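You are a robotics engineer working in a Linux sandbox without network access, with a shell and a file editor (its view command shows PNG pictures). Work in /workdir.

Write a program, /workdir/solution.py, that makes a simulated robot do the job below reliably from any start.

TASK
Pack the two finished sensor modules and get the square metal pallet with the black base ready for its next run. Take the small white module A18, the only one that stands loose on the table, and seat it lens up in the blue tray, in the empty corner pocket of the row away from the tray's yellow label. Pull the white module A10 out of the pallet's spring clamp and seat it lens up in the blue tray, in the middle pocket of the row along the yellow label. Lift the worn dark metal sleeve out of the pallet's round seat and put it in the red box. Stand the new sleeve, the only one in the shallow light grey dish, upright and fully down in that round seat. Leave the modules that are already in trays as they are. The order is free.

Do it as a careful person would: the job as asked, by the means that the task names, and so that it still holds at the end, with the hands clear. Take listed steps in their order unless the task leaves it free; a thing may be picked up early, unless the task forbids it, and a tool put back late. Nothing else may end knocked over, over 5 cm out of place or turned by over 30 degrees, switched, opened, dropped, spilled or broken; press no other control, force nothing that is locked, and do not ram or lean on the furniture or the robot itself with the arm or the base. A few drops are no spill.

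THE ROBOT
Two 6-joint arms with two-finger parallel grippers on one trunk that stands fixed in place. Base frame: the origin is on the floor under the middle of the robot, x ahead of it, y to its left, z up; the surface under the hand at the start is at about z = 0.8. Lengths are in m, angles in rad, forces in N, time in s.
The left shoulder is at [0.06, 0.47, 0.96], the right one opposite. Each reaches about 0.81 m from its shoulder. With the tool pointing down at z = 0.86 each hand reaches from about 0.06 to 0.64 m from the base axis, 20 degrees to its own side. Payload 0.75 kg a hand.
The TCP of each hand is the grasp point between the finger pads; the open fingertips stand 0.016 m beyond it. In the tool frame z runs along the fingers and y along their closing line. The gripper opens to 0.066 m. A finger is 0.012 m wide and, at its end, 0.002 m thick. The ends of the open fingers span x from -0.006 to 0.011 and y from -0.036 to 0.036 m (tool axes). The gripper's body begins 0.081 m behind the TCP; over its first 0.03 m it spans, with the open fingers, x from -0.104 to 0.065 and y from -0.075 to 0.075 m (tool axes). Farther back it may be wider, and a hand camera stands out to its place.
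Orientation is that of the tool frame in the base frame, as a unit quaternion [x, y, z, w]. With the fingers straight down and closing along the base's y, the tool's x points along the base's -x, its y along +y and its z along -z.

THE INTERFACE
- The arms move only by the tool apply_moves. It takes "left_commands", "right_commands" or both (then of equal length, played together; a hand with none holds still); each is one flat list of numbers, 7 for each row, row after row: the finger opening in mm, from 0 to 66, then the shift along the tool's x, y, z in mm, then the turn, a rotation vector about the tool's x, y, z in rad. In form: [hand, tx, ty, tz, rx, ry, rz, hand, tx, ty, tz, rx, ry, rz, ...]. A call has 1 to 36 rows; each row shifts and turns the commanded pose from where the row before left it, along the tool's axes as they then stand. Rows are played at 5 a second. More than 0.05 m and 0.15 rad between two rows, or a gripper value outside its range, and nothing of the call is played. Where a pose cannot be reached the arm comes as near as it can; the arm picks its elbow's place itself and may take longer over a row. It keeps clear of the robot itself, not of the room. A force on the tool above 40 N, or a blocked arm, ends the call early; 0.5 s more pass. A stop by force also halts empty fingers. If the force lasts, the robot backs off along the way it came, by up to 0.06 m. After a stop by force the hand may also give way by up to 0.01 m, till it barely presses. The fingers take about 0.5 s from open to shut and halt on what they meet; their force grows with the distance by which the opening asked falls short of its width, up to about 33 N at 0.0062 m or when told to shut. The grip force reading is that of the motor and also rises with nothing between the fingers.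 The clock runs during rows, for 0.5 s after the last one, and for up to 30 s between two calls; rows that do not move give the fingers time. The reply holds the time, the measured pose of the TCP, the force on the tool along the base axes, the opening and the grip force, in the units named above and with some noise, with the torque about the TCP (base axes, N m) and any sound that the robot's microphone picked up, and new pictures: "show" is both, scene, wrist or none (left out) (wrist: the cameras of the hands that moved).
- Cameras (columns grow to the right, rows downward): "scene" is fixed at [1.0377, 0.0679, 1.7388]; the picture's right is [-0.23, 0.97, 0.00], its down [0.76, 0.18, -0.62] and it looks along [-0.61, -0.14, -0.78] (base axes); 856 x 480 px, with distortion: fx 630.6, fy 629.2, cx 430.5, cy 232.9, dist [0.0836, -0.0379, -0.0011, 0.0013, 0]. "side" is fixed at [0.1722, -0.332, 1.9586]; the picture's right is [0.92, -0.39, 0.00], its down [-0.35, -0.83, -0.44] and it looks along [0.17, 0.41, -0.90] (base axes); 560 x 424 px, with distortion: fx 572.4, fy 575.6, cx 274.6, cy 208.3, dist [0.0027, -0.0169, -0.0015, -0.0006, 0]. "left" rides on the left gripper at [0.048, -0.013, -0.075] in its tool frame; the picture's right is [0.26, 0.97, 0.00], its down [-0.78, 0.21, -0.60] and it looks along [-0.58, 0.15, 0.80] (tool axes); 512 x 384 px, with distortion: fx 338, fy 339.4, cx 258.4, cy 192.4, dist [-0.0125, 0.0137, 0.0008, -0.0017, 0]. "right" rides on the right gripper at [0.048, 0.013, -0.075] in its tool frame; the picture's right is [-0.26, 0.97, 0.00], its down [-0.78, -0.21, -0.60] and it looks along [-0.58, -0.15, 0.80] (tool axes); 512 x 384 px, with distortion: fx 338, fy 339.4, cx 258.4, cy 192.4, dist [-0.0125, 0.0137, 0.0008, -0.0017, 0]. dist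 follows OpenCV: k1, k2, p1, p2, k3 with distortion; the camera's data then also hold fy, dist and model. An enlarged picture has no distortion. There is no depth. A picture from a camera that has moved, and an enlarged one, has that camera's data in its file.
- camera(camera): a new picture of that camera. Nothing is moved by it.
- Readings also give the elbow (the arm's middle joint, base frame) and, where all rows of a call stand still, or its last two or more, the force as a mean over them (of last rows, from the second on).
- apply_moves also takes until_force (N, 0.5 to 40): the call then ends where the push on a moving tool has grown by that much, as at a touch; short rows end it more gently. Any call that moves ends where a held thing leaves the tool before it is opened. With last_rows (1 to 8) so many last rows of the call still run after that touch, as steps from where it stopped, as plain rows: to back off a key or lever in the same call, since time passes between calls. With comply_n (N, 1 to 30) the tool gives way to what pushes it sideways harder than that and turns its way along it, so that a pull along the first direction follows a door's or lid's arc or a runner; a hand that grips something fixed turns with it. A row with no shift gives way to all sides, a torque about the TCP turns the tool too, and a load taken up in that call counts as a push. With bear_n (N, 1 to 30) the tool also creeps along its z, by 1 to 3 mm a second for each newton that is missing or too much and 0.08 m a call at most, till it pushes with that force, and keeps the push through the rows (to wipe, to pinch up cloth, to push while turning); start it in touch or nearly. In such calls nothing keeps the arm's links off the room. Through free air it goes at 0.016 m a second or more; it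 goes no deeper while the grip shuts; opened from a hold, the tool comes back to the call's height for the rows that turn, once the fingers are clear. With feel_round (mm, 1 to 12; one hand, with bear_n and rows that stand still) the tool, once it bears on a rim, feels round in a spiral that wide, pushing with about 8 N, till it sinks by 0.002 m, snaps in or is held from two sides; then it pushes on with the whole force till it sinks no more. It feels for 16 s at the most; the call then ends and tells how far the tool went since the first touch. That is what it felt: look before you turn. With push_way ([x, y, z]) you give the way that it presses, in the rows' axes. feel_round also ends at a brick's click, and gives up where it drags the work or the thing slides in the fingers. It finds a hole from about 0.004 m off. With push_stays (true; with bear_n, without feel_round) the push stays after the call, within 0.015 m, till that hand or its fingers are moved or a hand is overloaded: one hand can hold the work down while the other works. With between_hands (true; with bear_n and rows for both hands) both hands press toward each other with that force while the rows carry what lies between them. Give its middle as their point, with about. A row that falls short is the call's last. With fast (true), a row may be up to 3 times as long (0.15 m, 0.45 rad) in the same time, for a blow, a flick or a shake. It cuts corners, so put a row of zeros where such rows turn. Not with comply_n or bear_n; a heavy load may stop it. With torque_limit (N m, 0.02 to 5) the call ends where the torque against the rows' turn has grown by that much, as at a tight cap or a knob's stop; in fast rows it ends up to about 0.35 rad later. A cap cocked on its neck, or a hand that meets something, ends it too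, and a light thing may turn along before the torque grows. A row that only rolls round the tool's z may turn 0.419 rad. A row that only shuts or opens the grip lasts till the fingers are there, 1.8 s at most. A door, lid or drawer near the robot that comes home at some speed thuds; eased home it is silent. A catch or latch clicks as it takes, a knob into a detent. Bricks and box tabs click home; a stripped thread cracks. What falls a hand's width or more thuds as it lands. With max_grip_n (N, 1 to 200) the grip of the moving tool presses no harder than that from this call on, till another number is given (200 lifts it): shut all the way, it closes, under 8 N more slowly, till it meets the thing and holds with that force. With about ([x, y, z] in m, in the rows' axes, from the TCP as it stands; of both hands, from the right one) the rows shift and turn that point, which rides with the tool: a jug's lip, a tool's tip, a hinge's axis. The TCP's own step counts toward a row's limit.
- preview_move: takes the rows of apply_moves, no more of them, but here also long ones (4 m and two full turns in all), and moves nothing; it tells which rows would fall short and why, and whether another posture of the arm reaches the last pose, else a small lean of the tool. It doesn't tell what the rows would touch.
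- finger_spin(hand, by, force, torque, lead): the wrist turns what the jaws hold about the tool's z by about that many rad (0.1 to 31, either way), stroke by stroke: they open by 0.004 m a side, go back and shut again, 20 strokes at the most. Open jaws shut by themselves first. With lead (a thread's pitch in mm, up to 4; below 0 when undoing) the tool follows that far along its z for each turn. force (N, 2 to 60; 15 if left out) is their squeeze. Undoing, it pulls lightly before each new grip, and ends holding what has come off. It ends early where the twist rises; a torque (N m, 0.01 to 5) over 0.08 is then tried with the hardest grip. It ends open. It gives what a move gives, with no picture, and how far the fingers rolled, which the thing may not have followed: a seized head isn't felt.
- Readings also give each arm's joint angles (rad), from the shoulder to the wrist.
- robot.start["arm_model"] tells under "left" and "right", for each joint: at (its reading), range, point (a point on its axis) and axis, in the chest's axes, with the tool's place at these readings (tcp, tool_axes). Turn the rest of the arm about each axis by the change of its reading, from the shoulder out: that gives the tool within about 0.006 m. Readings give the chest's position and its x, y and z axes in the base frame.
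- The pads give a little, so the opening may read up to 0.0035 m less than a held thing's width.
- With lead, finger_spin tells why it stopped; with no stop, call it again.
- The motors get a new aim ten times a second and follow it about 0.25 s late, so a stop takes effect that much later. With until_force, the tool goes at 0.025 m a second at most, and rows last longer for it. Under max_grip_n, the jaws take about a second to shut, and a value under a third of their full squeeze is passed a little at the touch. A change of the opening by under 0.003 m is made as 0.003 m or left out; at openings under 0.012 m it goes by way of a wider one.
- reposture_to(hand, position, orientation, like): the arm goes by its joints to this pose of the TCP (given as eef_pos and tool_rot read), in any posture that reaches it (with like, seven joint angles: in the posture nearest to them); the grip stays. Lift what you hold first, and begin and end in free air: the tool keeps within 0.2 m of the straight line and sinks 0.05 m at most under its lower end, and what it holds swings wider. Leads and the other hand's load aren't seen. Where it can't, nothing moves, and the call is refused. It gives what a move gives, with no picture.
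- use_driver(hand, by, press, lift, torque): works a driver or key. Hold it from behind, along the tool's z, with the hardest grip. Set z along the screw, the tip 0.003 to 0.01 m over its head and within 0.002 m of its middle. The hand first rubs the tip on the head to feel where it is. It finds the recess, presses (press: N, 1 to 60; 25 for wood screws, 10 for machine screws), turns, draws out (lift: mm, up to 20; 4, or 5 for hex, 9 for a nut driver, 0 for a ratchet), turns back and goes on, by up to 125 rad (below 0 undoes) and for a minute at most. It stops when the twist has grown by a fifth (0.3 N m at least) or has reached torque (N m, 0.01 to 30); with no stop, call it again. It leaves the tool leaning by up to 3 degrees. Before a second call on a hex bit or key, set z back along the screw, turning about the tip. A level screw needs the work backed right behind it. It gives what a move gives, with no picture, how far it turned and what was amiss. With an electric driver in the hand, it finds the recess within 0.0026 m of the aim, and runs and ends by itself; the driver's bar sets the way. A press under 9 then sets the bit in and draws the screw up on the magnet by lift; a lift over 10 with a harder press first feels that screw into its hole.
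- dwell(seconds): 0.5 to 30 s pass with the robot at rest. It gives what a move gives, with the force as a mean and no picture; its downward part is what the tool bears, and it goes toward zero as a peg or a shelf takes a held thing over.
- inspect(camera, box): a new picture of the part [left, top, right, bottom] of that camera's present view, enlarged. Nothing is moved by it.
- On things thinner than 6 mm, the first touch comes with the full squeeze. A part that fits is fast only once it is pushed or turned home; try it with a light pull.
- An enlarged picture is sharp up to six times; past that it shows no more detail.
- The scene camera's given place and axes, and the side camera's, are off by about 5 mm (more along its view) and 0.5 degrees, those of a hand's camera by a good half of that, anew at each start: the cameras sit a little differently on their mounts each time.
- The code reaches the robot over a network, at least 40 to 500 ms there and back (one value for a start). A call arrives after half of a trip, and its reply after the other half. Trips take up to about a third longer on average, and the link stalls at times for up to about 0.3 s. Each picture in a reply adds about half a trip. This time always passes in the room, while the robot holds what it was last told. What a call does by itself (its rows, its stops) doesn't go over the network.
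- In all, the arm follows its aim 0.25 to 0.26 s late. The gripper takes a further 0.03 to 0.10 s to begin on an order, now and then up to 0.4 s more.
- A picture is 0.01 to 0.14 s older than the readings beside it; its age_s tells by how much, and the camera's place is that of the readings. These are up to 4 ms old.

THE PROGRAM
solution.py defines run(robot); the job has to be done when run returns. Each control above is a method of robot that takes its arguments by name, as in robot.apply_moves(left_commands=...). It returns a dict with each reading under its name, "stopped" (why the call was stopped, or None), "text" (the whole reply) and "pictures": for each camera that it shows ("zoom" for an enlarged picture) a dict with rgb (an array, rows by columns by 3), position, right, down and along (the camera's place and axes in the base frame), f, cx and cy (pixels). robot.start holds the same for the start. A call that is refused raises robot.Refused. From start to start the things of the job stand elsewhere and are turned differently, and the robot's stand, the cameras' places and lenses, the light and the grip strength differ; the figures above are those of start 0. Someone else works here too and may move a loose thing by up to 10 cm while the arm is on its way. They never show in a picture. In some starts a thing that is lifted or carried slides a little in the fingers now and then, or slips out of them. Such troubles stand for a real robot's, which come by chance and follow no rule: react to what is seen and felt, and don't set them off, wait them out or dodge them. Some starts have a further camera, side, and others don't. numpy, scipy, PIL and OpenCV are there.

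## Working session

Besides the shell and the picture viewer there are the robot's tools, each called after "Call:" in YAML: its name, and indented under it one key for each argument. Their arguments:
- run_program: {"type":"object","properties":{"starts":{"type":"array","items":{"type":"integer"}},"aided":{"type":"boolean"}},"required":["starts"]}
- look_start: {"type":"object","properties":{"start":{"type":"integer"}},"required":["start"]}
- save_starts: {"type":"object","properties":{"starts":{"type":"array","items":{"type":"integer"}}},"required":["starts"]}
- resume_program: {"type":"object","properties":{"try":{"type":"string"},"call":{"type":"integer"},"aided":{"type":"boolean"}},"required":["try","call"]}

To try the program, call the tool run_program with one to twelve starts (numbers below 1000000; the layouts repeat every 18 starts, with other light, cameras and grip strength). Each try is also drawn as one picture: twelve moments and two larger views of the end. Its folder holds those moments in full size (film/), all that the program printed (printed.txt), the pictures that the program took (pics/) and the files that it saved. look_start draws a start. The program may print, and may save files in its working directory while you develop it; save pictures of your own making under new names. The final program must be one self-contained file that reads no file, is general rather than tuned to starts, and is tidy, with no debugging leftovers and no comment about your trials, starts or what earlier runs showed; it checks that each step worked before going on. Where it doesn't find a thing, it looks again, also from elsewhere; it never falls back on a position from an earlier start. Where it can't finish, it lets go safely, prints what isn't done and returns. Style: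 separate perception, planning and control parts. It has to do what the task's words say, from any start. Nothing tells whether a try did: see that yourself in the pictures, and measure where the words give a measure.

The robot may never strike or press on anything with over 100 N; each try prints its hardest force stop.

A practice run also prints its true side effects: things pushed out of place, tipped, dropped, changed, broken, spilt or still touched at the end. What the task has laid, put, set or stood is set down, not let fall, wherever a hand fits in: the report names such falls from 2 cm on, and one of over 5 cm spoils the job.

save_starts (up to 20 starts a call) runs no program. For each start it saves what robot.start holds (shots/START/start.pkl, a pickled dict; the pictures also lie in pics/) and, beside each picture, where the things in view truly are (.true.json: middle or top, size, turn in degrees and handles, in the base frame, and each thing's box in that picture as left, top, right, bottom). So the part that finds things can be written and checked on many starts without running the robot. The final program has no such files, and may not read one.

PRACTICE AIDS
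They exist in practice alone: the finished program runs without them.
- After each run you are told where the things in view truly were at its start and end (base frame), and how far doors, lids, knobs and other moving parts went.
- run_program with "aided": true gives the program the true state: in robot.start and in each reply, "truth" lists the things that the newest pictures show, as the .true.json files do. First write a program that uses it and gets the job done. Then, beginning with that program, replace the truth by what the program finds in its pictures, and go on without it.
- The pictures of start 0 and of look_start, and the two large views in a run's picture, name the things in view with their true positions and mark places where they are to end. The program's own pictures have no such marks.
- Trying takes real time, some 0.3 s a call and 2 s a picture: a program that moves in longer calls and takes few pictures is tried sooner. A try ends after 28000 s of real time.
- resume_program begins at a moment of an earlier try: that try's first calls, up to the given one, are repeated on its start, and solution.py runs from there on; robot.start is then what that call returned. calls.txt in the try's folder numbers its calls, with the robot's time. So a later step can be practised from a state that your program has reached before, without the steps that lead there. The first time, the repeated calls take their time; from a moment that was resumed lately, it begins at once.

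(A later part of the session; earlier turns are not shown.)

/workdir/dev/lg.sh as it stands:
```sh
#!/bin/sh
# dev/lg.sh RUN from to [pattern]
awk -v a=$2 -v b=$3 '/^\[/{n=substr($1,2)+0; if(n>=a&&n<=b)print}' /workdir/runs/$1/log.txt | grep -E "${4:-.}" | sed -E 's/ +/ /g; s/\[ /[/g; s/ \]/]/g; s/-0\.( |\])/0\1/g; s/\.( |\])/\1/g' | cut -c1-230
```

```bash
cd /workdir; dev/lg.sh 012_start7 48 78 "PLAN|STEER|PRINT|obs.*A18|TRUTH|HOLD|bend|search" | cut -c1-140
```

```text
[48] bend 0.58 dq [1 -1 -3 0 -4 4] miss [0.4 0.6 5 -0.3 0.2 1.9] mm [0.6 -1.1 2.3]
[49] bend 0.58 dq [1 0 7 -1 0 3] miss [1.3 -0.1 -1.5 -4.4 2.3 4.6] mm [-0.1 -0.2 -0.4]
[49] STEER 4 miss [-0.1 0.1 -0.6]
[50] bend 0.59 dq [1 9 5 -3 -13 3] miss [-0.3 6.1 -6.1 2.9 2.4 -0.4] mm [-0.4 0.1 1.9]
[51] bend 0.59 dq [0 9 -5 3 -2 -2] miss [0 7.1 -4 0.8 4.3 -1.6] mm [0.3 -0.6 3.6]
[53] bend 0.78 dq [-3 -176 193 3 -17 -6] miss [-1.5 -5 1 1.2 -0.2 -0.5] mm [0.5 0.7 -2.9]
[53] PLAN A18 right w 10 tilt 45 to tray [521.6 -125 805] yaw -90
[54] bend 1.68 dq [499 -1268 896 -58 872 546] miss [0.1 4.6 0.2 -1.6 4.9 -1.7] mm [0.5 0.1 1.1]
[57] bend 1.05 dq [348 1194 -640 166 -1301 3228] miss [0.6 -18.5 16.9 16.7 -16.9 -17.6] mm [1.2 -0.6 -7.7]
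[57] obs ri A18 sc 0.35 n 234 sh 1.00 inn [0.8 0 -0.2 -0.1 0 0]
[58] bend 0.83 dq [-46 138 -198 43 57 -65] miss [-2.7 -4.4 9.3 -2.4 -6.7 2.5] mm [-0.9 2.3 0]
[58] obs ri A18 sc 0.31 n 206 sh 1.00 inn [-0.6 -0.2 -1.1 -0.2 0 -0.1]
[58] STEER 1 miss [-1.1 1.8 1.1]
[59] bend 0.64 dq [5 137 -186 -38 45 50] miss [-0.7 -2.7 7.7 4.7 -6.4 -6.4] mm [0.2 0.5 0.5]
[59] obs ri A18 sc 0.32 n 180 sh 0.92 inn [0 0 -0.7 0 0.1 0.1]
[59] STEER 1 miss [0.1 0.6 1.2]
[60] bend 0.50 dq [2 92 -135 -12 39 14] miss [1.6 -3.5 0.7 -1.1 2.2 2.4] mm [0.7 -0.8 -1.9]
[60] obs ri A18 sc 0.36 n 178 sh 0.94 inn [0.5 -0.2 0.7 0.1 0.1 0]
[61] bend 0.51 dq [2 -11 14 -1 -6 1] miss [0.8 -3.5 -12.3 -0.7 14.6 3.6] mm [-0.2 -1.3 -5.8]
[61] obs ri A18 sc 0.34 n 185 sh 0.97 inn [0.1 0 0.2 0.1 0.1 0.1]
[62] bend 0.51 dq [0 -6 -7 3 10 -2] miss [1 -4.3 -0.7 1 -4.5 -2] mm [-0.6 -1.4 -4.1]
[62] obs ri A18 sc 0.35 n 184 sh 0.97 inn [0.4 -0.7 -0.2 0 0 0.1]
[63] bend 0.52 dq [2 -9 9 2 -10 -4] miss [-0.7 -5.8 -3.2 -6.8 0.1 7.5] mm [-1.9 -0.1 -5.4]
[63] obs ri A18 sc 0.34 n 184 sh 0.97 inn [0 -0.3 0 0.1 0 0]
[63] STEER 4 miss [-1.7 -0.1 -5.4]
[64] PRINT the fingers did not close on A18
[66] bend 0.84 dq [-11 -224 321 57 -91 -69] miss [-0.7 -6 1.7 2.7 -2.3 -2] mm [-0.6 -0.1 -3.8]
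[66] PLAN A18 right w 10 tilt 45 to tray [521.5 -124.8 805] yaw -90
[68] bend 1.02 dq [56 -148 180 -63 -65 87] miss [-0.1 -4.1 6.2 10.1 -8.3 -9] mm [0.4 -0.4 -1.4]
[68] obs ri A18 sc 0.34 n 236 sh 1.00 inn [0.5 -1 -0.5 -0.2 0.1 -5.3]
[69] bend 0.87 dq [-25 120 -143 -109 6 152] miss [0.6 0.6 -1.8 12.5 -1.2 -14.5] mm [0.6 -1.4 -0.6]
[69] obs ri A18 sc 0.30 n 204 sh 1.00 inn [-0.4 -0.6 -1 -0.1 0 -2.3]
[69] PRINT the right arm cannot reach that far
[70] bend 1.09 dq [-3 -180 216 13 -36 -16] miss [1.2 -3 -1.7 -7.6 4.5 8.1] mm [0.2 -0.1 -2]
[70] PLAN A18 right w 10 tilt -45 to tray [521.2 -124.8 804.9] yaw -90
[73] bend 1.06 dq [36 28 -32 -130 -1 -2970] miss [0.9 -0.8 0.6 1 -2.2 -2.7] mm [0.3 -0.7 -0.6]
[73] obs ri A18 sc 0.35 n 246 sh 1.00 inn [-3.5 -2.2 -1.5 0 0.2 -1.1]
[74] bend 0.86 dq [-9 147 -204 -5 51 -2] miss [-2.2 1.5 -0.3 -0.1 2 -0.4] mm [-0.9 1.4 1.2]
[74] obs ri A18 sc 0.38 n 249 sh 1.00 inn [-0.9 0.1 -0.4 0 0.1 -0.4]
[74] STEER 1 miss [-1.2 0.6 1.6]
[75] bend 0.66 dq [-1 141 -193 -7 55 12] miss [-0.2 -1.6 2.2 2.9 -0.6 -7.5] mm [0.3 0.1 -0.2]
[75] obs ri A18 sc 0.29 n 266 sh 1.00 inn [-0.4 0.5 -0.5 0.1 0 0]
[75] STEER 1 miss [-0.2 -0.1 0.2]
[76] bend 0.52 dq [-1 93 -141 5 48 -12] miss [-0.7 -1.5 5 -1.5 -0.1 2.5] mm [0.1 1.1 1]
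[76] obs ri A18 sc 0.20 n 271 sh 1.00 inn [0 0 0 0 0 0]
[76] PRINT A18 is not where it was
[77] bend 0.85 dq [2 -229 331 -11 -102 13] miss [-0.6 -2.3 0.2 9.2 -2.1 -10.4] mm [0 -0.6 -1.8]
[78] bend 1.68 dq [-342 -1318 833 126 1270 -459] miss [0.4 3.9 -2.4 -2.9 8.1 1.7] mm [0.4 0.7 0.1]
```

```bash
cd /workdir; dev/lg.sh 012_start4 56 60 "PLAN|PRINT|move|TRUTH|bend|TEXT" | cut -c1-200; echo; dev/lg.sh 012_start8 44 80 "PLAN|STEER|PRINT|obs.*A18|TRUTH|HOLD|held|search" | cut -c1-130 | head -48
```

```text
[56] move l t=165 rows 3 open 41.8 F [2.4 -2.2 0.6]
[56] bend 1.68 dq [752 -1390 1195 -99 265 1673] miss [-5.6 2.2 5.1 -0.3 0.1 -5.7] mm [1 1 2]
[57] move r t=166 rows 2 open 35.0 F [-1.1 0.7 -0.8]
[58] move r t=174 rows 35 open 35.0 F [-17 -18 -2.9]
[58] bend 0.40 dq [401 1427 -1279 351 -398 -579] miss [-1.1 -40.4 62.1 6.4 -37 -15.2] mm [0.8 1 -6]
[59] TRUTH A18 moved [450 37 814] [523 -21 814] tilt 0 yaw -62.0
[59] TEXT ['stops so far: 1, the hardest at 40 N', 'stopped in row 7 (right hand): the force on the tool passed its limit at 40 N (the readings are from after the stop); the commanded pose is now the 
[59] move r t=177 rows 10 open 35.0 F [-4.3 -3.8 -1.8]
[59] PRINT the right arm did not get there (stopped in row 7 (right hand): the force on the tool passed its limit at 40 N (the readings are from after the stop); the commanded pose is now the measured
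[60] TEXT ['stops so far: 1, the hardest at 40 N']
[60] move r t=180 rows 12 open 35.0 F [20.8 19.8 0.8]
[60] bend 0.55 dq [-32 -87 16 -2 78 -2] miss [0 0.3 5.2 -2.3 5.6 1.9] mm [1.4 1.7 2.3]
[60] PLAN A18 right w 22 tilt -25 to tray [359.2 -120.3 804.3] yaw -90

[48] obs ri A18 sc 0.04 n 143 sh 0.70 inn [0 0.3 -1.1 -0.1 0 0]
[48] PRINT A18 is not where it was
[52] search scene r20 [('0.57', 577, -15), ('0.11', 572, -19), ('-0.01', 578, -18)]
[52] obs sc A18 sc 0.57 n 279 sh 1.00 inn [-0.7 -0.6 -0.1 0 -0.1 0]
[52] PLAN A18 right w 10 tilt 35 to tray [348.8 -121.5 804.3] yaw -90
[55] obs ri A18 sc 0.41 n 71 sh 0.30 inn [5.5 -5 45.8 -1.3 2.6 -1.5]
[56] obs ri A18 sc 0.39 n 197 sh 1.00 inn [-1.4 -1.5 3.6 -2.7 0.5 1.9]
[57] obs ri A18 sc 0.45 n 192 sh 1.00 inn [-2.2 0.7 4.4 -1.7 0.8 0.5]
[58] obs ri A18 sc 0.41 n 193 sh 1.00 inn [-0.9 0.4 1.7 -0.5 0.4 0.2]
[59] obs ri A18 sc 0.43 n 193 sh 1.00 inn [-0.1 0.3 0.6 -0.3 0.2 0]
[59] STEER 4 miss [0.2 0.1 -1.5]
[60] obs ri A18 sc 0.45 n 178 sh 0.91 inn [1.3 3 -0.1 -0.3 0.1 0.1]
[61] obs ri A18 sc 0.43 n 215 sh 0.98 inn [0.1 0 0.7 -0.3 0.1 -0.2]
[62] obs ri A18 sc 0.43 n 202 sh 0.95 inn [-0.2 0.3 0.4 -0.1 0.1 -0.1]
[62] STEER 3 miss [-0.3 0.2 -1.3]
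[63] obs ri A18 sc 0.57 n 171 sh 0.99 inn [0.7 1.3 -1 -0.1 0.1 0]
[63] STEER 1 miss [-0.4 1.1 0.4]
[64] obs ri A18 sc 0.02 n 100 sh 0.57 inn [0 0 0 0 0 0]
[64] HOLD A18 n 40 mid [-3.2 -0.1 27.6] axis [33 0.1 -46.8]
[65] held A18 still 0.53 slid 0.53 [0 0 0.1 0 0.1 0] true [230 106 43] tilt 2
[65] PLAN A18 right w 9 tilt 35 to tray [352.6 -125 804.3] yaw -90
[68] held A18 still 0.43 slid 0.44 [0.1 -0.1 0.4 0 0 0] true [-14 -16 45] tilt 5
[68] held A18 still 0.43 slid 0.44 [0.1 -0.1 0.4 0 0 0] true [-14 -16 45] tilt 5
[69] held A18 still 0.38 slid 0.40 [0.1 -0.1 0.5 0 0 0] true [-2 4 35] tilt 0
[70] held A18 still 0.36 slid 0.39 [0.1 -0.2 0.6 0 -0.1 0] true [1 2 33] tilt 1
[71] held A18 still 0.36 slid 0.39 [0.2 -0.2 0.7 0 -0.1 0] true [1 2 32] tilt 1
[71] STEER 3 miss [0.7 1.5 1.5]
[72] held A18 still 0.36 slid 0.38 [0.2 -0.2 0.7 0 -0.1 0] true [1 1 22] tilt 1
[73] held A18 still 0.36 slid 0.38 [0.1 -0.2 0.6 0 -0.1 0] true [1 0 21] tilt 1
[73] STEER 2 miss [0.5 -0.4 0]
[74] held A18 still 0.39 slid 0.41 [0.3 -0.3 0.3 -0.4 -0.6 0] true [1 1 18] tilt 0
[75] held A18 still 0.34 slid 0.41 [0.4 -0.4 0.4 -0.5 -0.8 0] true [1 2 18] tilt 0
[76] held A18 still 0.36 slid 0.41 [0.4 -0.3 0.2 -0.5 -0.9 0] true [1 -2 19] tilt 1
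[77] held A18 still 0.40 slid 0.43 [0.4 -0.3 0.3 -0.5 -0.8 0] true [1 -1 20] tilt 0
[78] held A18 still 0.40 slid 0.42 [0.4 -0.3 0.2 -0.4 -0.7 0] true [1 -1 21] tilt 0
[79] held A18 still 0.41 slid 0.43 [0.4 -0.3 0.2 -0.5 -0.8 0] true [1 0 21] tilt 0
[79] STEER 4 miss [0.4 0 0]
[80] held A18 still 0.39 slid 0.42 [0.4 -0.3 0.3 -0.5 -0.8 0] true [1 1 18] tilt 0
```

```bash
cd /workdir && wc -l src/*.py dev/*.py && cat src/p1_geometry.py src/p2_shape.py src/p3a_models.py src/p3b_kinematics.py
```

```text
   131 src/p1_geometry.py
    98 src/p2_shape.py
   201 src/p3a_models.py
    66 src/p3b_kinematics.py
   390 src/p4_perception.py
   250 src/p5_world.py
   319 src/p6_planning.py
   219 src/p7_control.py
   223 src/p8_job.py
    10 dev/an1.py
    53 dev/ba.py
    81 dev/base.py
     7 dev/crop.py
     7 dev/dump.py
    25 dev/e1.py
    23 dev/e2.py
    23 dev/e3.py
    21 dev/e4.py
    14 dev/e5.py
     7 dev/ed.py
   213 dev/hooks.py
    18 dev/kin0.py
    43 dev/lib.py
    28 dev/m1.py
    39 dev/m2.py
     9 dev/m3.py
    86 dev/m4.py
    34 dev/m5.py
    35 dev/m6.py
    28 dev/m7.py
    14 dev/mont.py
    40 dev/pl1.py
    15 dev/pl2.py
    16 dev/plot.py
    18 dev/reach.py
    20 dev/replay.py
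    18 dev/s1.py
    24 dev/s2.py
    20 dev/s3.py
    28 dev/t1.py
    19 dev/t2.py
    22 dev/t3.py
    13 dev/t4.py
    20 dev/x1.py
     9 dev/x1a.py
    16 dev/x1b.py
    17 dev/x1c.py
    17 dev/x1d.py
  3047 total
"""Packs two sensor modules into the blue tray and changes the sleeve of the pallet.

Parts: geometry, shapes of the things, perception, planning, control, the job.
Poses are 4x4 matrices. The shapes are written in millimetres, all else in metres.
"""
import itertools
import math

import cv2
import numpy as np
from scipy.spatial import ConvexHull
from scipy.spatial.transform import Rotation

MM = 0.001
DEG = math.pi / 180
TABLE = 0.8
EX, EY, EZ = np.eye(3)


# ======================================================================== geometry

def unit(v):
    v = np.asarray(v, float)
    return v / (np.linalg.norm(v, axis=-1, keepdims=True) + 1e-12)


def rot(vector):
    return cv2.Rodrigues(np.asarray(vector, float))[0]


def rotvec(matrix):
    return Rotation.from_matrix(matrix).as_rotvec()


def pose(position=(0, 0, 0), rotation=np.eye(3)):
    T = np.eye(4)
    T[:3, :3], T[:3, 3] = rotation, position
    return T


def standing(x, y, yaw=0.0, z=TABLE):
    return pose((x, y, z), rot(yaw * EZ))


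def inverse(T):
    return pose(-T[:3, :3].T @ T[:3, 3], T[:3, :3].T)


def apply(T, points):
    return np.asarray(points, float) @ T[:3, :3].T + T[:3, 3]


def shifted(T, shift):
    return pose(shift) @ T


def twist(step):
    """The small motion (shift, turn) as a pose."""
    return pose(step[:3], rot(step[3:]))


def difference(A, B):
    """The motion (shift, turn), in the axes of A, that leads from A to B."""
    D = inverse(A) @ B
    return np.concatenate([D[:3, 3], rotvec(D[:3, :3])])


def adjoint(T):
    """Carries a small motion from the frame T into the frame that T is given in."""
    R = T[:3, :3]
    A = np.zeros((6, 6))
    A[:3, :3] = A[3:, 3:] = R
    A[:3, 3:] = np.cross(T[:3, 3], R.T).T
    return A


def spread(shift, turn):
    """Covariance of a small motion with these standard deviations."""
    return np.diag(np.concatenate([np.broadcast_to(shift, 3), np.broadcast_to(turn, 3)]) ** 2)


def yaw_of(T):
    return math.atan2(T[1, 0], T[0, 0])


def angle_between(a, b):
    return math.acos(float(np.clip(unit(a) @ unit(b), -1, 1)))


def wrap(angle):
    return (angle + math.pi) % (2 * math.pi) - math.pi


class Solid:
    """A convex body, kept as its corners and as the planes n.x + d <= 0."""

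    def __init__(self, corners, planes=None):
        self.corners = np.asarray(corners, float)
        if planes is None:
            planes = ConvexHull(self.corners).equations
            planes = planes[np.unique(planes.round(5) + 0.0, axis=0, return_index=True)[1]]
        self.planes = planes

    @staticmethod
    def box(xs, ys, zs):
        return Solid(np.array(list(itertools.product(xs, ys, zs))) * MM)

    @staticmethod
    def round(x, y, radius, zs, top_radius=None):
        angles = np.arange(16) * math.pi / 8
        rings = zip(zs, (radius, top_radius or radius))
        return Solid(np.array([(x + r * math.cos(a), y + r * math.sin(a), z)
                               for z, r in rings for a in angles]) * MM)

    def moved(self, T):
        normals = self.planes[:, :3] @ T[:3, :3].T
        return Solid(apply(T, self.corners), np.c_[normals, self.planes[:, 3] - normals @ T[:3, 3]])

    def distance(self, points):
        """Distance of points from the body (a lower bound near its edges; below 0 inside)."""
        return (points @ self.planes[:, :3].T + self.planes[:, 3]).max(axis=-1)

    def hides(self, eye, points, grown):
        """Which lines of sight from the eye to the points pass through the body."""
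        at_eye = self.planes[:, :3] @ eye + self.planes[:, 3] - grown
        at_points = points @ self.planes[:, :3].T + self.planes[:, 3] - grown
        slope = at_points - at_eye
        crossing = -at_eye / np.where(np.abs(slope) < 1e-12, 1e-12, slope)
        enters = np.where(slope < 0, crossing, 0).max(axis=1)
        leaves = np.where(slope >= 0, crossing, 1).min(axis=1)
        return np.maximum(enters, 0) < np.minimum(leaves, 1)


# ======================================================================== shapes

# How the colour (log RGB) inside an edge differs from the colour outside; zeros if not known.
ANY = np.zeros(3)
BRIGHT = unit([1, 1, 1])
DARK = -BRIGHT
GREEN = unit([-0.8, 0.7, -0.1])
DEEP_GREEN = unit([-1, -0.4, -0.7])
BLUE = unit([-1, -0.2, 0.7])
YELLOW = unit([1, 0.5, -0.8])
RED = unit([0.5, -0.8, -0.8])
# Some edges only show where their outward side faces the eye, others only where it faces away.
NEAR, FAR = 1, -1


class Shape:
    """What a thing looks like: points along its edges, and the bodies that can hide them.

    Each edge keeps the `detail` in force when it was added: how wide the feature is that it bounds.
    """

    def __init__(self, spacing):
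        self.spacing = spacing
        self.detail = 100
        self.rows = np.zeros((0, 14))
        self.solids = []
        self.barrels = []
        self.patches = []

    @staticmethod
    def _rows(points, along, outward, tone, only=0, detail=100):
        parts = np.broadcast_arrays(points * MM, unit(along), unit(outward), tone)
        return np.c_[np.hstack(parts), np.tile((only, detail * MM), (len(points), 1))]

    def _add(self, *edge):
        self.rows = np.vstack([self.rows, self._rows(*edge, self.detail)])

    def _count(self, length):
        return max(2, round(length / self.spacing))

    def line(self, a, b, outward=EZ, tone=ANY, trim=0.5, only=0):
        a, b = np.array(a, float), np.array(b, float)
        length = np.linalg.norm(b - a)
        count = self._count(length - 2 * trim)
        steps = trim + (np.arange(count) + 0.5) / count * (length - 2 * trim)
        self._add(a + steps[:, None] * unit(b - a), b - a, outward, tone, only)

    def rectangle(self, xs, ys, z, tone=ANY, trim=0.5, below=False, sides="xXyY", only=0):
        """The outline of a level face; with below, the lower edges of four upright faces."""
        (x0, x1), (y0, y1) = xs, ys
        edges = {"x": ((x0, y0, z), (x0, y1, z), -EX), "X": ((x1, y0, z), (x1, y1, z), EX),
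                 "y": ((x0, y0, z), (x1, y0, z), -EY), "Y": ((x0, y1, z), (x1, y1, z), EY)}
        for a, b, outward in (edges[side] for side in sides):
            self.line(a, b, -EZ if below else outward, tone, trim, only)

    def circle(self, x, y, z, radius, tone=ANY, only=0):
        count = max(8, self._count(2 * math.pi * radius))
        angles = np.arange(count) * 2 * math.pi / count
        radial = np.c_[np.cos(angles), np.sin(angles), np.zeros(count)]
        self._add((x, y, z) + radius * radial, np.cross(EZ, radial), radial, tone, only)

    def block(self, xs, ys, zs, top=ANY, foot=ANY, upright=True, trim=0.5):
        self.solids.append(Solid.box(xs, ys, zs))
        if top is not None:
            self.rectangle(xs, ys, zs[1], top, trim)
        if foot is not None:
            self.rectangle(xs, ys, zs[0], foot, trim, below=True)
        if upright:
            for x, y in itertools.product(xs, ys):
                self.line((x, y, zs[0]), (x, y, zs[1]), EX, ANY, trim)

    def barrel(self, x, y, radius, zs, tone=ANY):
        """An upright cylinder, whose outline depends on where it is seen from."""
        self.solids.append(Solid.round(x, y, radius, zs))
        self.barrels.append((np.array([x, y, 0.0]) * MM, radius * MM, zs, tone))

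    def paint(self, xs, ys, z, hue):
        """A level patch whose colour (log RGB) leans well toward a hue."""
        grid = itertools.product(np.linspace(*xs, 4), np.linspace(*ys, 8), [z])
        self.patches.append((np.array(list(grid)) * MM, hue))

    def edges_from(self, eye):
        """Rows of (point, direction, outward, tone, near or far, detail) as seen from the eye."""
        rows = [self.rows]
        for centre, radius, (z0, z1), tone in self.barrels:
            toward = (eye - centre) * (1, 1, 0)
            cosine = radius / max(np.linalg.norm(toward), 1e-6)
            if cosine > 0.7:
                continue
            count = self._count(z1 - z0)
            heights = z0 + (np.arange(count) + 0.5) / count * (z1 - z0)
            for sine in (math.sqrt(1 - cosine ** 2), -math.sqrt(1 - cosine ** 2)):
                outward = cosine * unit(toward) + sine * np.cross(EZ, unit(toward))
                points = (centre + radius * outward) / MM + heights[:, None] * EZ
                rows.append(self._rows(points, EZ, outward, tone))
        return np.vstack(rows)


LENS = 3.56


class Kind:
    """A sort of thing: its look, its bulk and the turn after which it looks about the same."""

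    def __init__(self, shape, hull, period=2 * math.pi):
        self.shape, self.hull, self.period = shape, hull, period
        self.sought = self
        corners = np.vstack([solid.corners for solid in hull])
        self.corners = corners
        self.middle = (corners.min(axis=0) + corners.max(axis=0)) / 2
        self.radius = np.linalg.norm(corners[:, :2], axis=1).max()


def module_kind():
    """The origin is in the middle of the foot, and x points to the end with the lens."""
    s, lens = Shape(1.0), LENS
    s.solids += [Solid.box((-17, 17), (-11, 11), (0, 3.4)), Solid.box((-15.8, 15.8), (-9.6, 9.6), (3.4, 10.5)),
                 Solid.round(lens, 0, 8.2, (11, 14.5), 7.4), Solid.box((7.5, 13.5), (0.5, 5), (13, 25))]
    s.detail = 2.5
    s.rectangle((-17, 17), (-10.8, 10.8), 0.25, GREEN, below=True, sides="xXY")
    s.rectangle((-16.3, 16.3), (-10.9, 10.9), 3.4, -DEEP_GREEN, trim=2, below=True)
    s.detail = 100
    s.rectangle((-16.45, 16.45), (-10.2, 10.2), 11.0, BRIGHT, trim=2, only=FAR)
    s.rectangle((-16.15, 16.15), (-9.9, 9.9), 10.9, BRIGHT, trim=2, only=NEAR)
    s.rectangle((-15.33, -5.51), (-9.05, -0.59), 12.13, DEEP_GREEN)
    s.rectangle((-14.07, -9.82), (-7.33, -3.18), 12.96, -GREEN)
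    s.rectangle((12.5, 16.27), (-1.16, 7.08), 12.67, DARK, sides="XyY")
    s.circle(lens, 0, 12.44, 7.86, DARK, NEAR)
    s.circle(lens, 0, 15.49, 7.86, DARK, FAR)
    s.circle(lens, 0, 16.93, 7.38, DARK, NEAR)
    s.barrel(lens, 0, 4.82, (19, 26), DARK)
    s.circle(lens, 0, 25.79, 5.11, ANY, FAR)
    s.circle(lens, 0, 27, 3.83, DARK)
    return Kind(s, [Solid.box((-17, 17), (-11, 11), (0, 12)), Solid.round(lens, 0, 8, (12, 27), 5.5)])


def sleeve_kind(bore):
    s = Shape(1.0)
    s.barrel(0, 0, 7.3, (1.5, 21.5))
    s.circle(0, 0, 0.2, 7.3, ANY, NEAR)
    s.circle(0, 0, 23.0, bore, DARK)
    if bore < 6:
        s.circle(0, 0, 23.2, 7.3, ANY, FAR)
    return Kind(s, [Solid.round(0, 0, 7.4, (0, 23.2))], period=0)


def tray_kind():
    """The yellow label lies on the side of -x."""
    s = Shape(2.5)
    s.solids.append(Solid.box((-59.5, 59.5), (-84.5, 84.5), (0, 4)))
    s.rectangle((-59.8, 59.8), (-81, 81), 4.44, BLUE, sides="xX", only=FAR)
    s.rectangle((-59.8, 59.8), (-84.9, 84.9), 1.5, BLUE, below=True)
    s.rectangle((-57, -48.8), (-23.1, 23.1), 5.75, YELLOW)
    s.paint((-40, 50), (-70, 70), 5, (-1, 0, 1))
    s.paint((-55, -51), (-21, 21), 5.75, (0.5, 0.5, -1))
    hull = [Solid.box((-60, 60), (-85, 85), (0, 5)), Solid.box((-42, 42), (-75, 75), (5, 9))]
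    for sign in (1, -1):
        hull.append(Solid.box((-59.8, 59.8), (sign * 82.1, sign * 84.9), (5, 14)))
        s.solids.append(hull[-1])
        s.line((-59.8, sign * 84.9, 14), (59.8, sign * 84.9, 14), sign * EY, BLUE, 2, FAR)
    s.detail = 2.3
    for sign in (1, -1):
        s.line((-59.8, sign * 82.1, 14), (59.8, sign * 82.1, 14), -sign * EY, BRIGHT, 2, NEAR)
    for x, y, sign in itertools.product((-27, 27), (-54, 0, 54), (1, -1)):
        for xs, ys, long_sides in ((sorted((x + sign * 12.73, x + sign * 14.9)), (y - 11.7, y + 11.7), "xX"),
                                   ((x - 8.5, x + 8.5), sorted((y + sign * 18.52, y + sign * 21.03)), "yY")):
            s.solids.append(Solid.box(xs, ys, (5, 8)))
            s.rectangle(xs, ys, 9.0, BRIGHT, only=FAR)
            s.rectangle(xs, ys, 8.8, BRIGHT, only=NEAR)
            s.rectangle(xs, ys, 4.9, DARK, below=True, sides=long_sides)
    return Kind(s, hull)


def pallet_kind():
    """The spring clamp lies on the side of -x."""
    s = Shape(2.5)
    s.solids += [Solid.box((-80, 80), (-80, 80), (18, 44)), Solid.box((-79, 77), (-78, 78), (44, 47)),
                 Solid.box((-50, -19), (-43, 38), (47, 58)), Solid.round(21, 12, 11.2, (47, 47.5))]
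    s.rectangle((-79.6, 77.3), (-78.1, 78.1), 47)
    for x, y, z, radius in ((59.8, 58.1, 47, 5.44), (12.8, -60.1, 47, 5.44), (32.5, -60.1, 47, 2.3),
                            (-36.2, -55.1, 69, 4), (-36.2, 53.2, 62, 4), (21, 12, 51.2, 8.6)):
        s.circle(x, y, z, radius, DARK)
    s.circle(21, 12, 51.2, 11.45)
    s.circle(21, 12, 47, 11.45, ANY, NEAR)
    first = len(s.solids)
    s.block((-13.3, 31.7), (-52.9, -44), (48, 54.3), foot=None, upright=False)
    s.block((-54.1, -16.4), (-64.9, -43.6), (47, 69))
    s.block((-18.7, -11.3), (-43.6, 38.2), (47, 68.1))
    s.block((-54.1, -50.8), (-43.6, 38.2), (47, 68.1), upright=False)
    s.block((-54.1, -20.4), (38.2, 76.1), (47, 62))
    s.block((-16.1, 11.5), (52.3, 74.1), (47, 65.5), top=None, foot=BRIGHT, upright=False, trim=2)
    s.rectangle((-16.1, -5), (52.3, 74.1), 65.5, BRIGHT, 2)
    s.rectangle((0.4, 11.5), (52.3, 74.1), 65.5, BRIGHT, 2)
    return Kind(s, [Solid.box((-80, 80), (-80, 80), (0, 47)), Solid.box((-54, -12), (-44, 38), (47, 62.3)),
                    Solid.box((-54, -46), (44, 76), (47, 72)), Solid.round(21, 12, 11.5, (47, 51.2))] + s.solids[first:])


def tub_kind(x, y, height, wall, floor, tone):
    s = Shape(2.5)
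    for sign in (1, -1):
        s.solids += [Solid.box((sign * (x - 2), sign * (x - 0.7)), (0.7 - y, y - 0.7), (0, height - 1)),
                     Solid.box((0.7 - x, x - 0.7), (sign * (y - 2), sign * (y - 0.7)), (0, height - 1))]
    s.rectangle((-x, x), (-y, y), height, tone, 6, only=FAR)
    if tone is BRIGHT:
        s.rectangle((-x, x), (-y, y), height + 0.5, tone, 6, only=NEAR)
    else:
        s.rectangle((-x, x), (-y, y), 0.4, tone, 6, below=True)
        s.paint((-30, 30), (-40, 40), height / 2, (1, -1, 0))
    s.detail = wall
    s.rectangle((wall - x, x - wall), (wall - y, y - wall), height + 0.2, DARK, 4)
    hull = [Solid.box((-x, x), (-y, y), (0, floor))]
    for sign in (1, -1):
        hull += [Solid.box((sign * (x - 3), sign * x), (-y, y), (0, height)),
                 Solid.box((-x, x), (sign * (y - 3), sign * y), (0, height))]
    return Kind(s, hull, period=math.pi)


def post_foot(height):
    s = Shape(4)
    s.solids.append(Solid.box((-19, 19), (-19, 19), (0, 620)))
    for face in (EX, -EX, EY, -EY):
        side = np.cross(EZ, face)
        s.line(20 * (face + side) + 8 * EZ, 20 * (face + side) + height * EZ)
        for sign in (1, -1):
            foot = 20 * face + sign * 4.2 * side
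            s.line(foot + 10 * EZ, foot + height * EZ, sign * side, DARK)
    s.spacing = 1.5
    s.rectangle((-20.4, 20.4), (-50.8, 50.8), 4, BRIGHT, sides="yY")
    for sign in (1, -1):
        s.rectangle((-20.4, 20.4), sorted((sign * 20, sign * 50.8)), 4, BRIGHT, sides="xX")
    return s


def post_kind():
    """The tall post on the bench, with its terminal box on the side of +x."""
    s = post_foot(160)
    s.spacing = 4
    s.block((20.3, 121.9), (-26.4, 16.8), (205, 325), trim=6)
    kind = Kind(s, [Solid.box((-20, 20), (-20, 20), (0, 640)), Solid.box((20, 125), (-50, 20), (185, 345)),
                    Solid.box((20, 80), (-55, 10), (0, 640)), Solid.box((-20, 20), (-50, 50), (0, 4)),
                    Solid.box((-10, 4), (-43, 43), (0, 11))])
    kind.sought = Kind(post_foot(40), [Solid.box((-20, 20), (-50, 50), (0, 20))], math.pi)
    return kind


MODULE, TRAY, PALLET, POST = module_kind(), tray_kind(), pallet_kind(), post_kind()
NEW_SLEEVE, WORN_SLEEVE = sleeve_kind(5.5), sleeve_kind(6.05)
DISH, BOX = tub_kind(55, 40, 16, 2.7, 4, BRIGHT), tub_kind(40, 55.5, 33.7, 2, 3, RED)

# Places on the things, each in the frame of its thing.
POCKETS = {(row, place): standing(row * 27 * MM, place * 54 * MM, -90 * DEG, 5 * MM)
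           for row in (-1, 1) for place in (-1, 0, 1)}
CLAMP = standing(-29.9 * MM, -3.9 * MM, -90 * DEG, 58.8 * MM)
SEAT, PALLET_TOP = standing(21 * MM, 12 * MM, 0, 47 * MM), standing(55 * MM, -28 * MM, 0, 47 * MM)
DISH_FLOOR, BOX_FLOOR = standing(0, 0, 0, 4.2 * MM), standing(0, 0, 0, 3 * MM)

# The gripper, in the tool's frame. TIP lies between the fingertips.
TIP = np.array([2.5, 0, 15.5]) * MM


def finger_solids(opening):
    solids = []
    for sign in (1, -1):
        tip = [(x, y, 15.5) for x in (-2.4, 7.5) for y in (0, 1.8)]
        knee = [(x, y, -41) for x in (-22, 19) for y in (5.5, 26)]
        root = list(itertools.product((-27, 30), (4, 26), (-44, -82)))
        for corners in (tip + knee, knee + root):
            solids.append(Solid((np.array(corners) * MM + opening / 2 * EY) * (1, sign, 1)))
    return solids


def finger_shape(opening):
    """The outlines of the fingers as the hand's camera sees them."""
    s = Shape(1.2)
    for sign in (1, -1):
        inner, outer, back, edge, shoulder = (
            (np.array(point) + (opening / MM / 2 - 0.08) * EY) * (1, sign, 1)
            for point in ((-2.18, 0, 15.16), (7.31, 0, 15.16), (-12.9, 3.02, -14), (7.31, 3.04, 15.16),
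                          (13.18, 15.82, -14)))
        s.line(inner, outer, -sign * EY, DARK, 1)
        s.line(inner, back, (-1, -sign, 0), DARK, 1)
        s.line(edge, shoulder, (1, sign, 1), DARK, 1)
    return s


def palm_solids(side):
    """The rail, the wrist, the block on its bracket and the small camera."""
    camera_y = -13 if side == "left" else 13
    rail = [(x, y, z) for z in (-81, -103) for sign in (1, -1)
            for x, y in ((-24, sign * 75), (22, sign * 75), (-34, sign * 20), (28, sign * 20))]
    block = [(x, y, z) for y in (-23, 23) for x, z in ((-104, -96), (-64, -113), (-74, -141), (-115, -123))]
    return [Solid(np.array(rail) * MM), Solid(np.array(block) * MM),
            Solid.box((-70, 24), (-20, 20), (-115, -138)), Solid.round(0, 0, 34, (-103, -215)),
            Solid.box((42, 63), (camera_y - 10, camera_y + 10), (-74, -94))]


PLATFORM = Solid.box((-200, 172), (-610, 610), (780, 836))


# ======================================================================== kinematics

SIDES = ("left", "right")
SHOULDER = {"left": np.array([0.06, 0.47, 0.96]), "right": np.array([0.06, -0.47, 0.96])}
UPPER_ARM, FOREARM, HAND = np.array([0.05955, 0, 0.3]), 0.3, 0.1998
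STRAIGHT_ELBOW = math.atan2(UPPER_ARM[0], UPPER_ARM[2])
LOWEST = np.array([-3.05, -1.81, STRAIGHT_ELBOW + 0.15, -3.05, 0.15, -3.05])
HIGHEST = np.array([3.05, 1.22, 3.1, 3.05, 2.19, 3.05])
POINTING_DOWN = np.diag([-1.0, 1.0, -1.0])


def turned(axis, angles):
    return Rotation.from_rotvec(np.reshape(angles, (-1, 1)) * axis).as_matrix().reshape(np.shape(angles) + (3, 3))


def links(side, q):
    """Poses of upper arm, forearm and tool for joint angles of any array shape."""
    q = np.moveaxis(np.asarray(q, float), -1, 0)
    frames = np.tile(np.eye(4), (3,) + q[0].shape + (1, 1))
    upper = turned(EZ, q[0]) @ turned(EY, q[1])
    fore = upper @ turned(EY, q[2])
    tool = fore @ turned(EZ, q[3]) @ turned(EY, q[4]) @ turned(EZ, q[5])
    elbow = SHOULDER[side] + upper @ UPPER_ARM
    frames[..., :3, :3] = upper, fore, tool
    frames[0, ..., :3, 3], frames[1, ..., :3, 3] = SHOULDER[side], elbow
    frames[2, ..., :3, 3] = elbow + FOREARM * fore[..., 2] + HAND * tool[..., 2]
    return frames


def forward(side, q):
    return links(side, q)[2]


def jacobian(side, q):
    """How the tool moves, in its own axes, with each joint."""
    T = forward(side, q)
    return np.array([difference(T, moved) for moved in forward(side, q + 1e-4 * np.eye(6))]).T / 1e-4


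def joints_for(side, T):
    """Joint angles, elbow up, for tool poses of any array shape; out of reach, the elbow is straight."""
    x, y, z = np.moveaxis(T[..., :3, 3] - HAND * T[..., :3, 2] - SHOULDER[side], -1, 0)
    upper = np.linalg.norm(UPPER_ARM)
    bend = np.arccos(np.clip((x * x + y * y + z * z - upper ** 2 - FOREARM ** 2) / (2 * upper * FOREARM), -1, 1))
    waist, elbow = np.arctan2(y, x), bend + STRAIGHT_ELBOW
    shoulder = (np.arctan2(np.hypot(x, y), z) - STRAIGHT_ELBOW
                - np.arctan2(FOREARM * np.sin(bend), upper + FOREARM * np.cos(bend)))
    M = np.swapaxes(turned(EZ, waist) @ turned(EY, shoulder + elbow), -1, -2) @ T[..., :3, :3]
    return np.stack([waist, shoulder, elbow, np.arctan2(M[..., 1, 2], M[..., 0, 2]),
                     np.arccos(np.clip(M[..., 2, 2], -1, 1)), np.arctan2(M[..., 2, 1], -M[..., 2, 0])], axis=-1)


def within_limits(q, margin=0.0):
    return ((q >= LOWEST + margin) & (q <= HIGHEST - margin)).all(axis=-1)


def read_joints(side, reply):
    """The six joint angles of a reply, made finer by the reading of the tool's place."""
    q = np.array(reply[side + "_joint angles"], float)[[0, 1, 3, 4, 5, 6]]
    q *= (-1, 1, 1, -1, 1, -1) if side == "left" else 1
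    T = forward(side, q)
    J = T[:3, :3] @ jacobian(side, q)[:3]
    miss = np.array(reply[side + "_eef_pos"]) - T[:3, 3]
    return q + J.T @ np.linalg.solve(J @ J.T + 0.02 * np.eye(3), miss)
```

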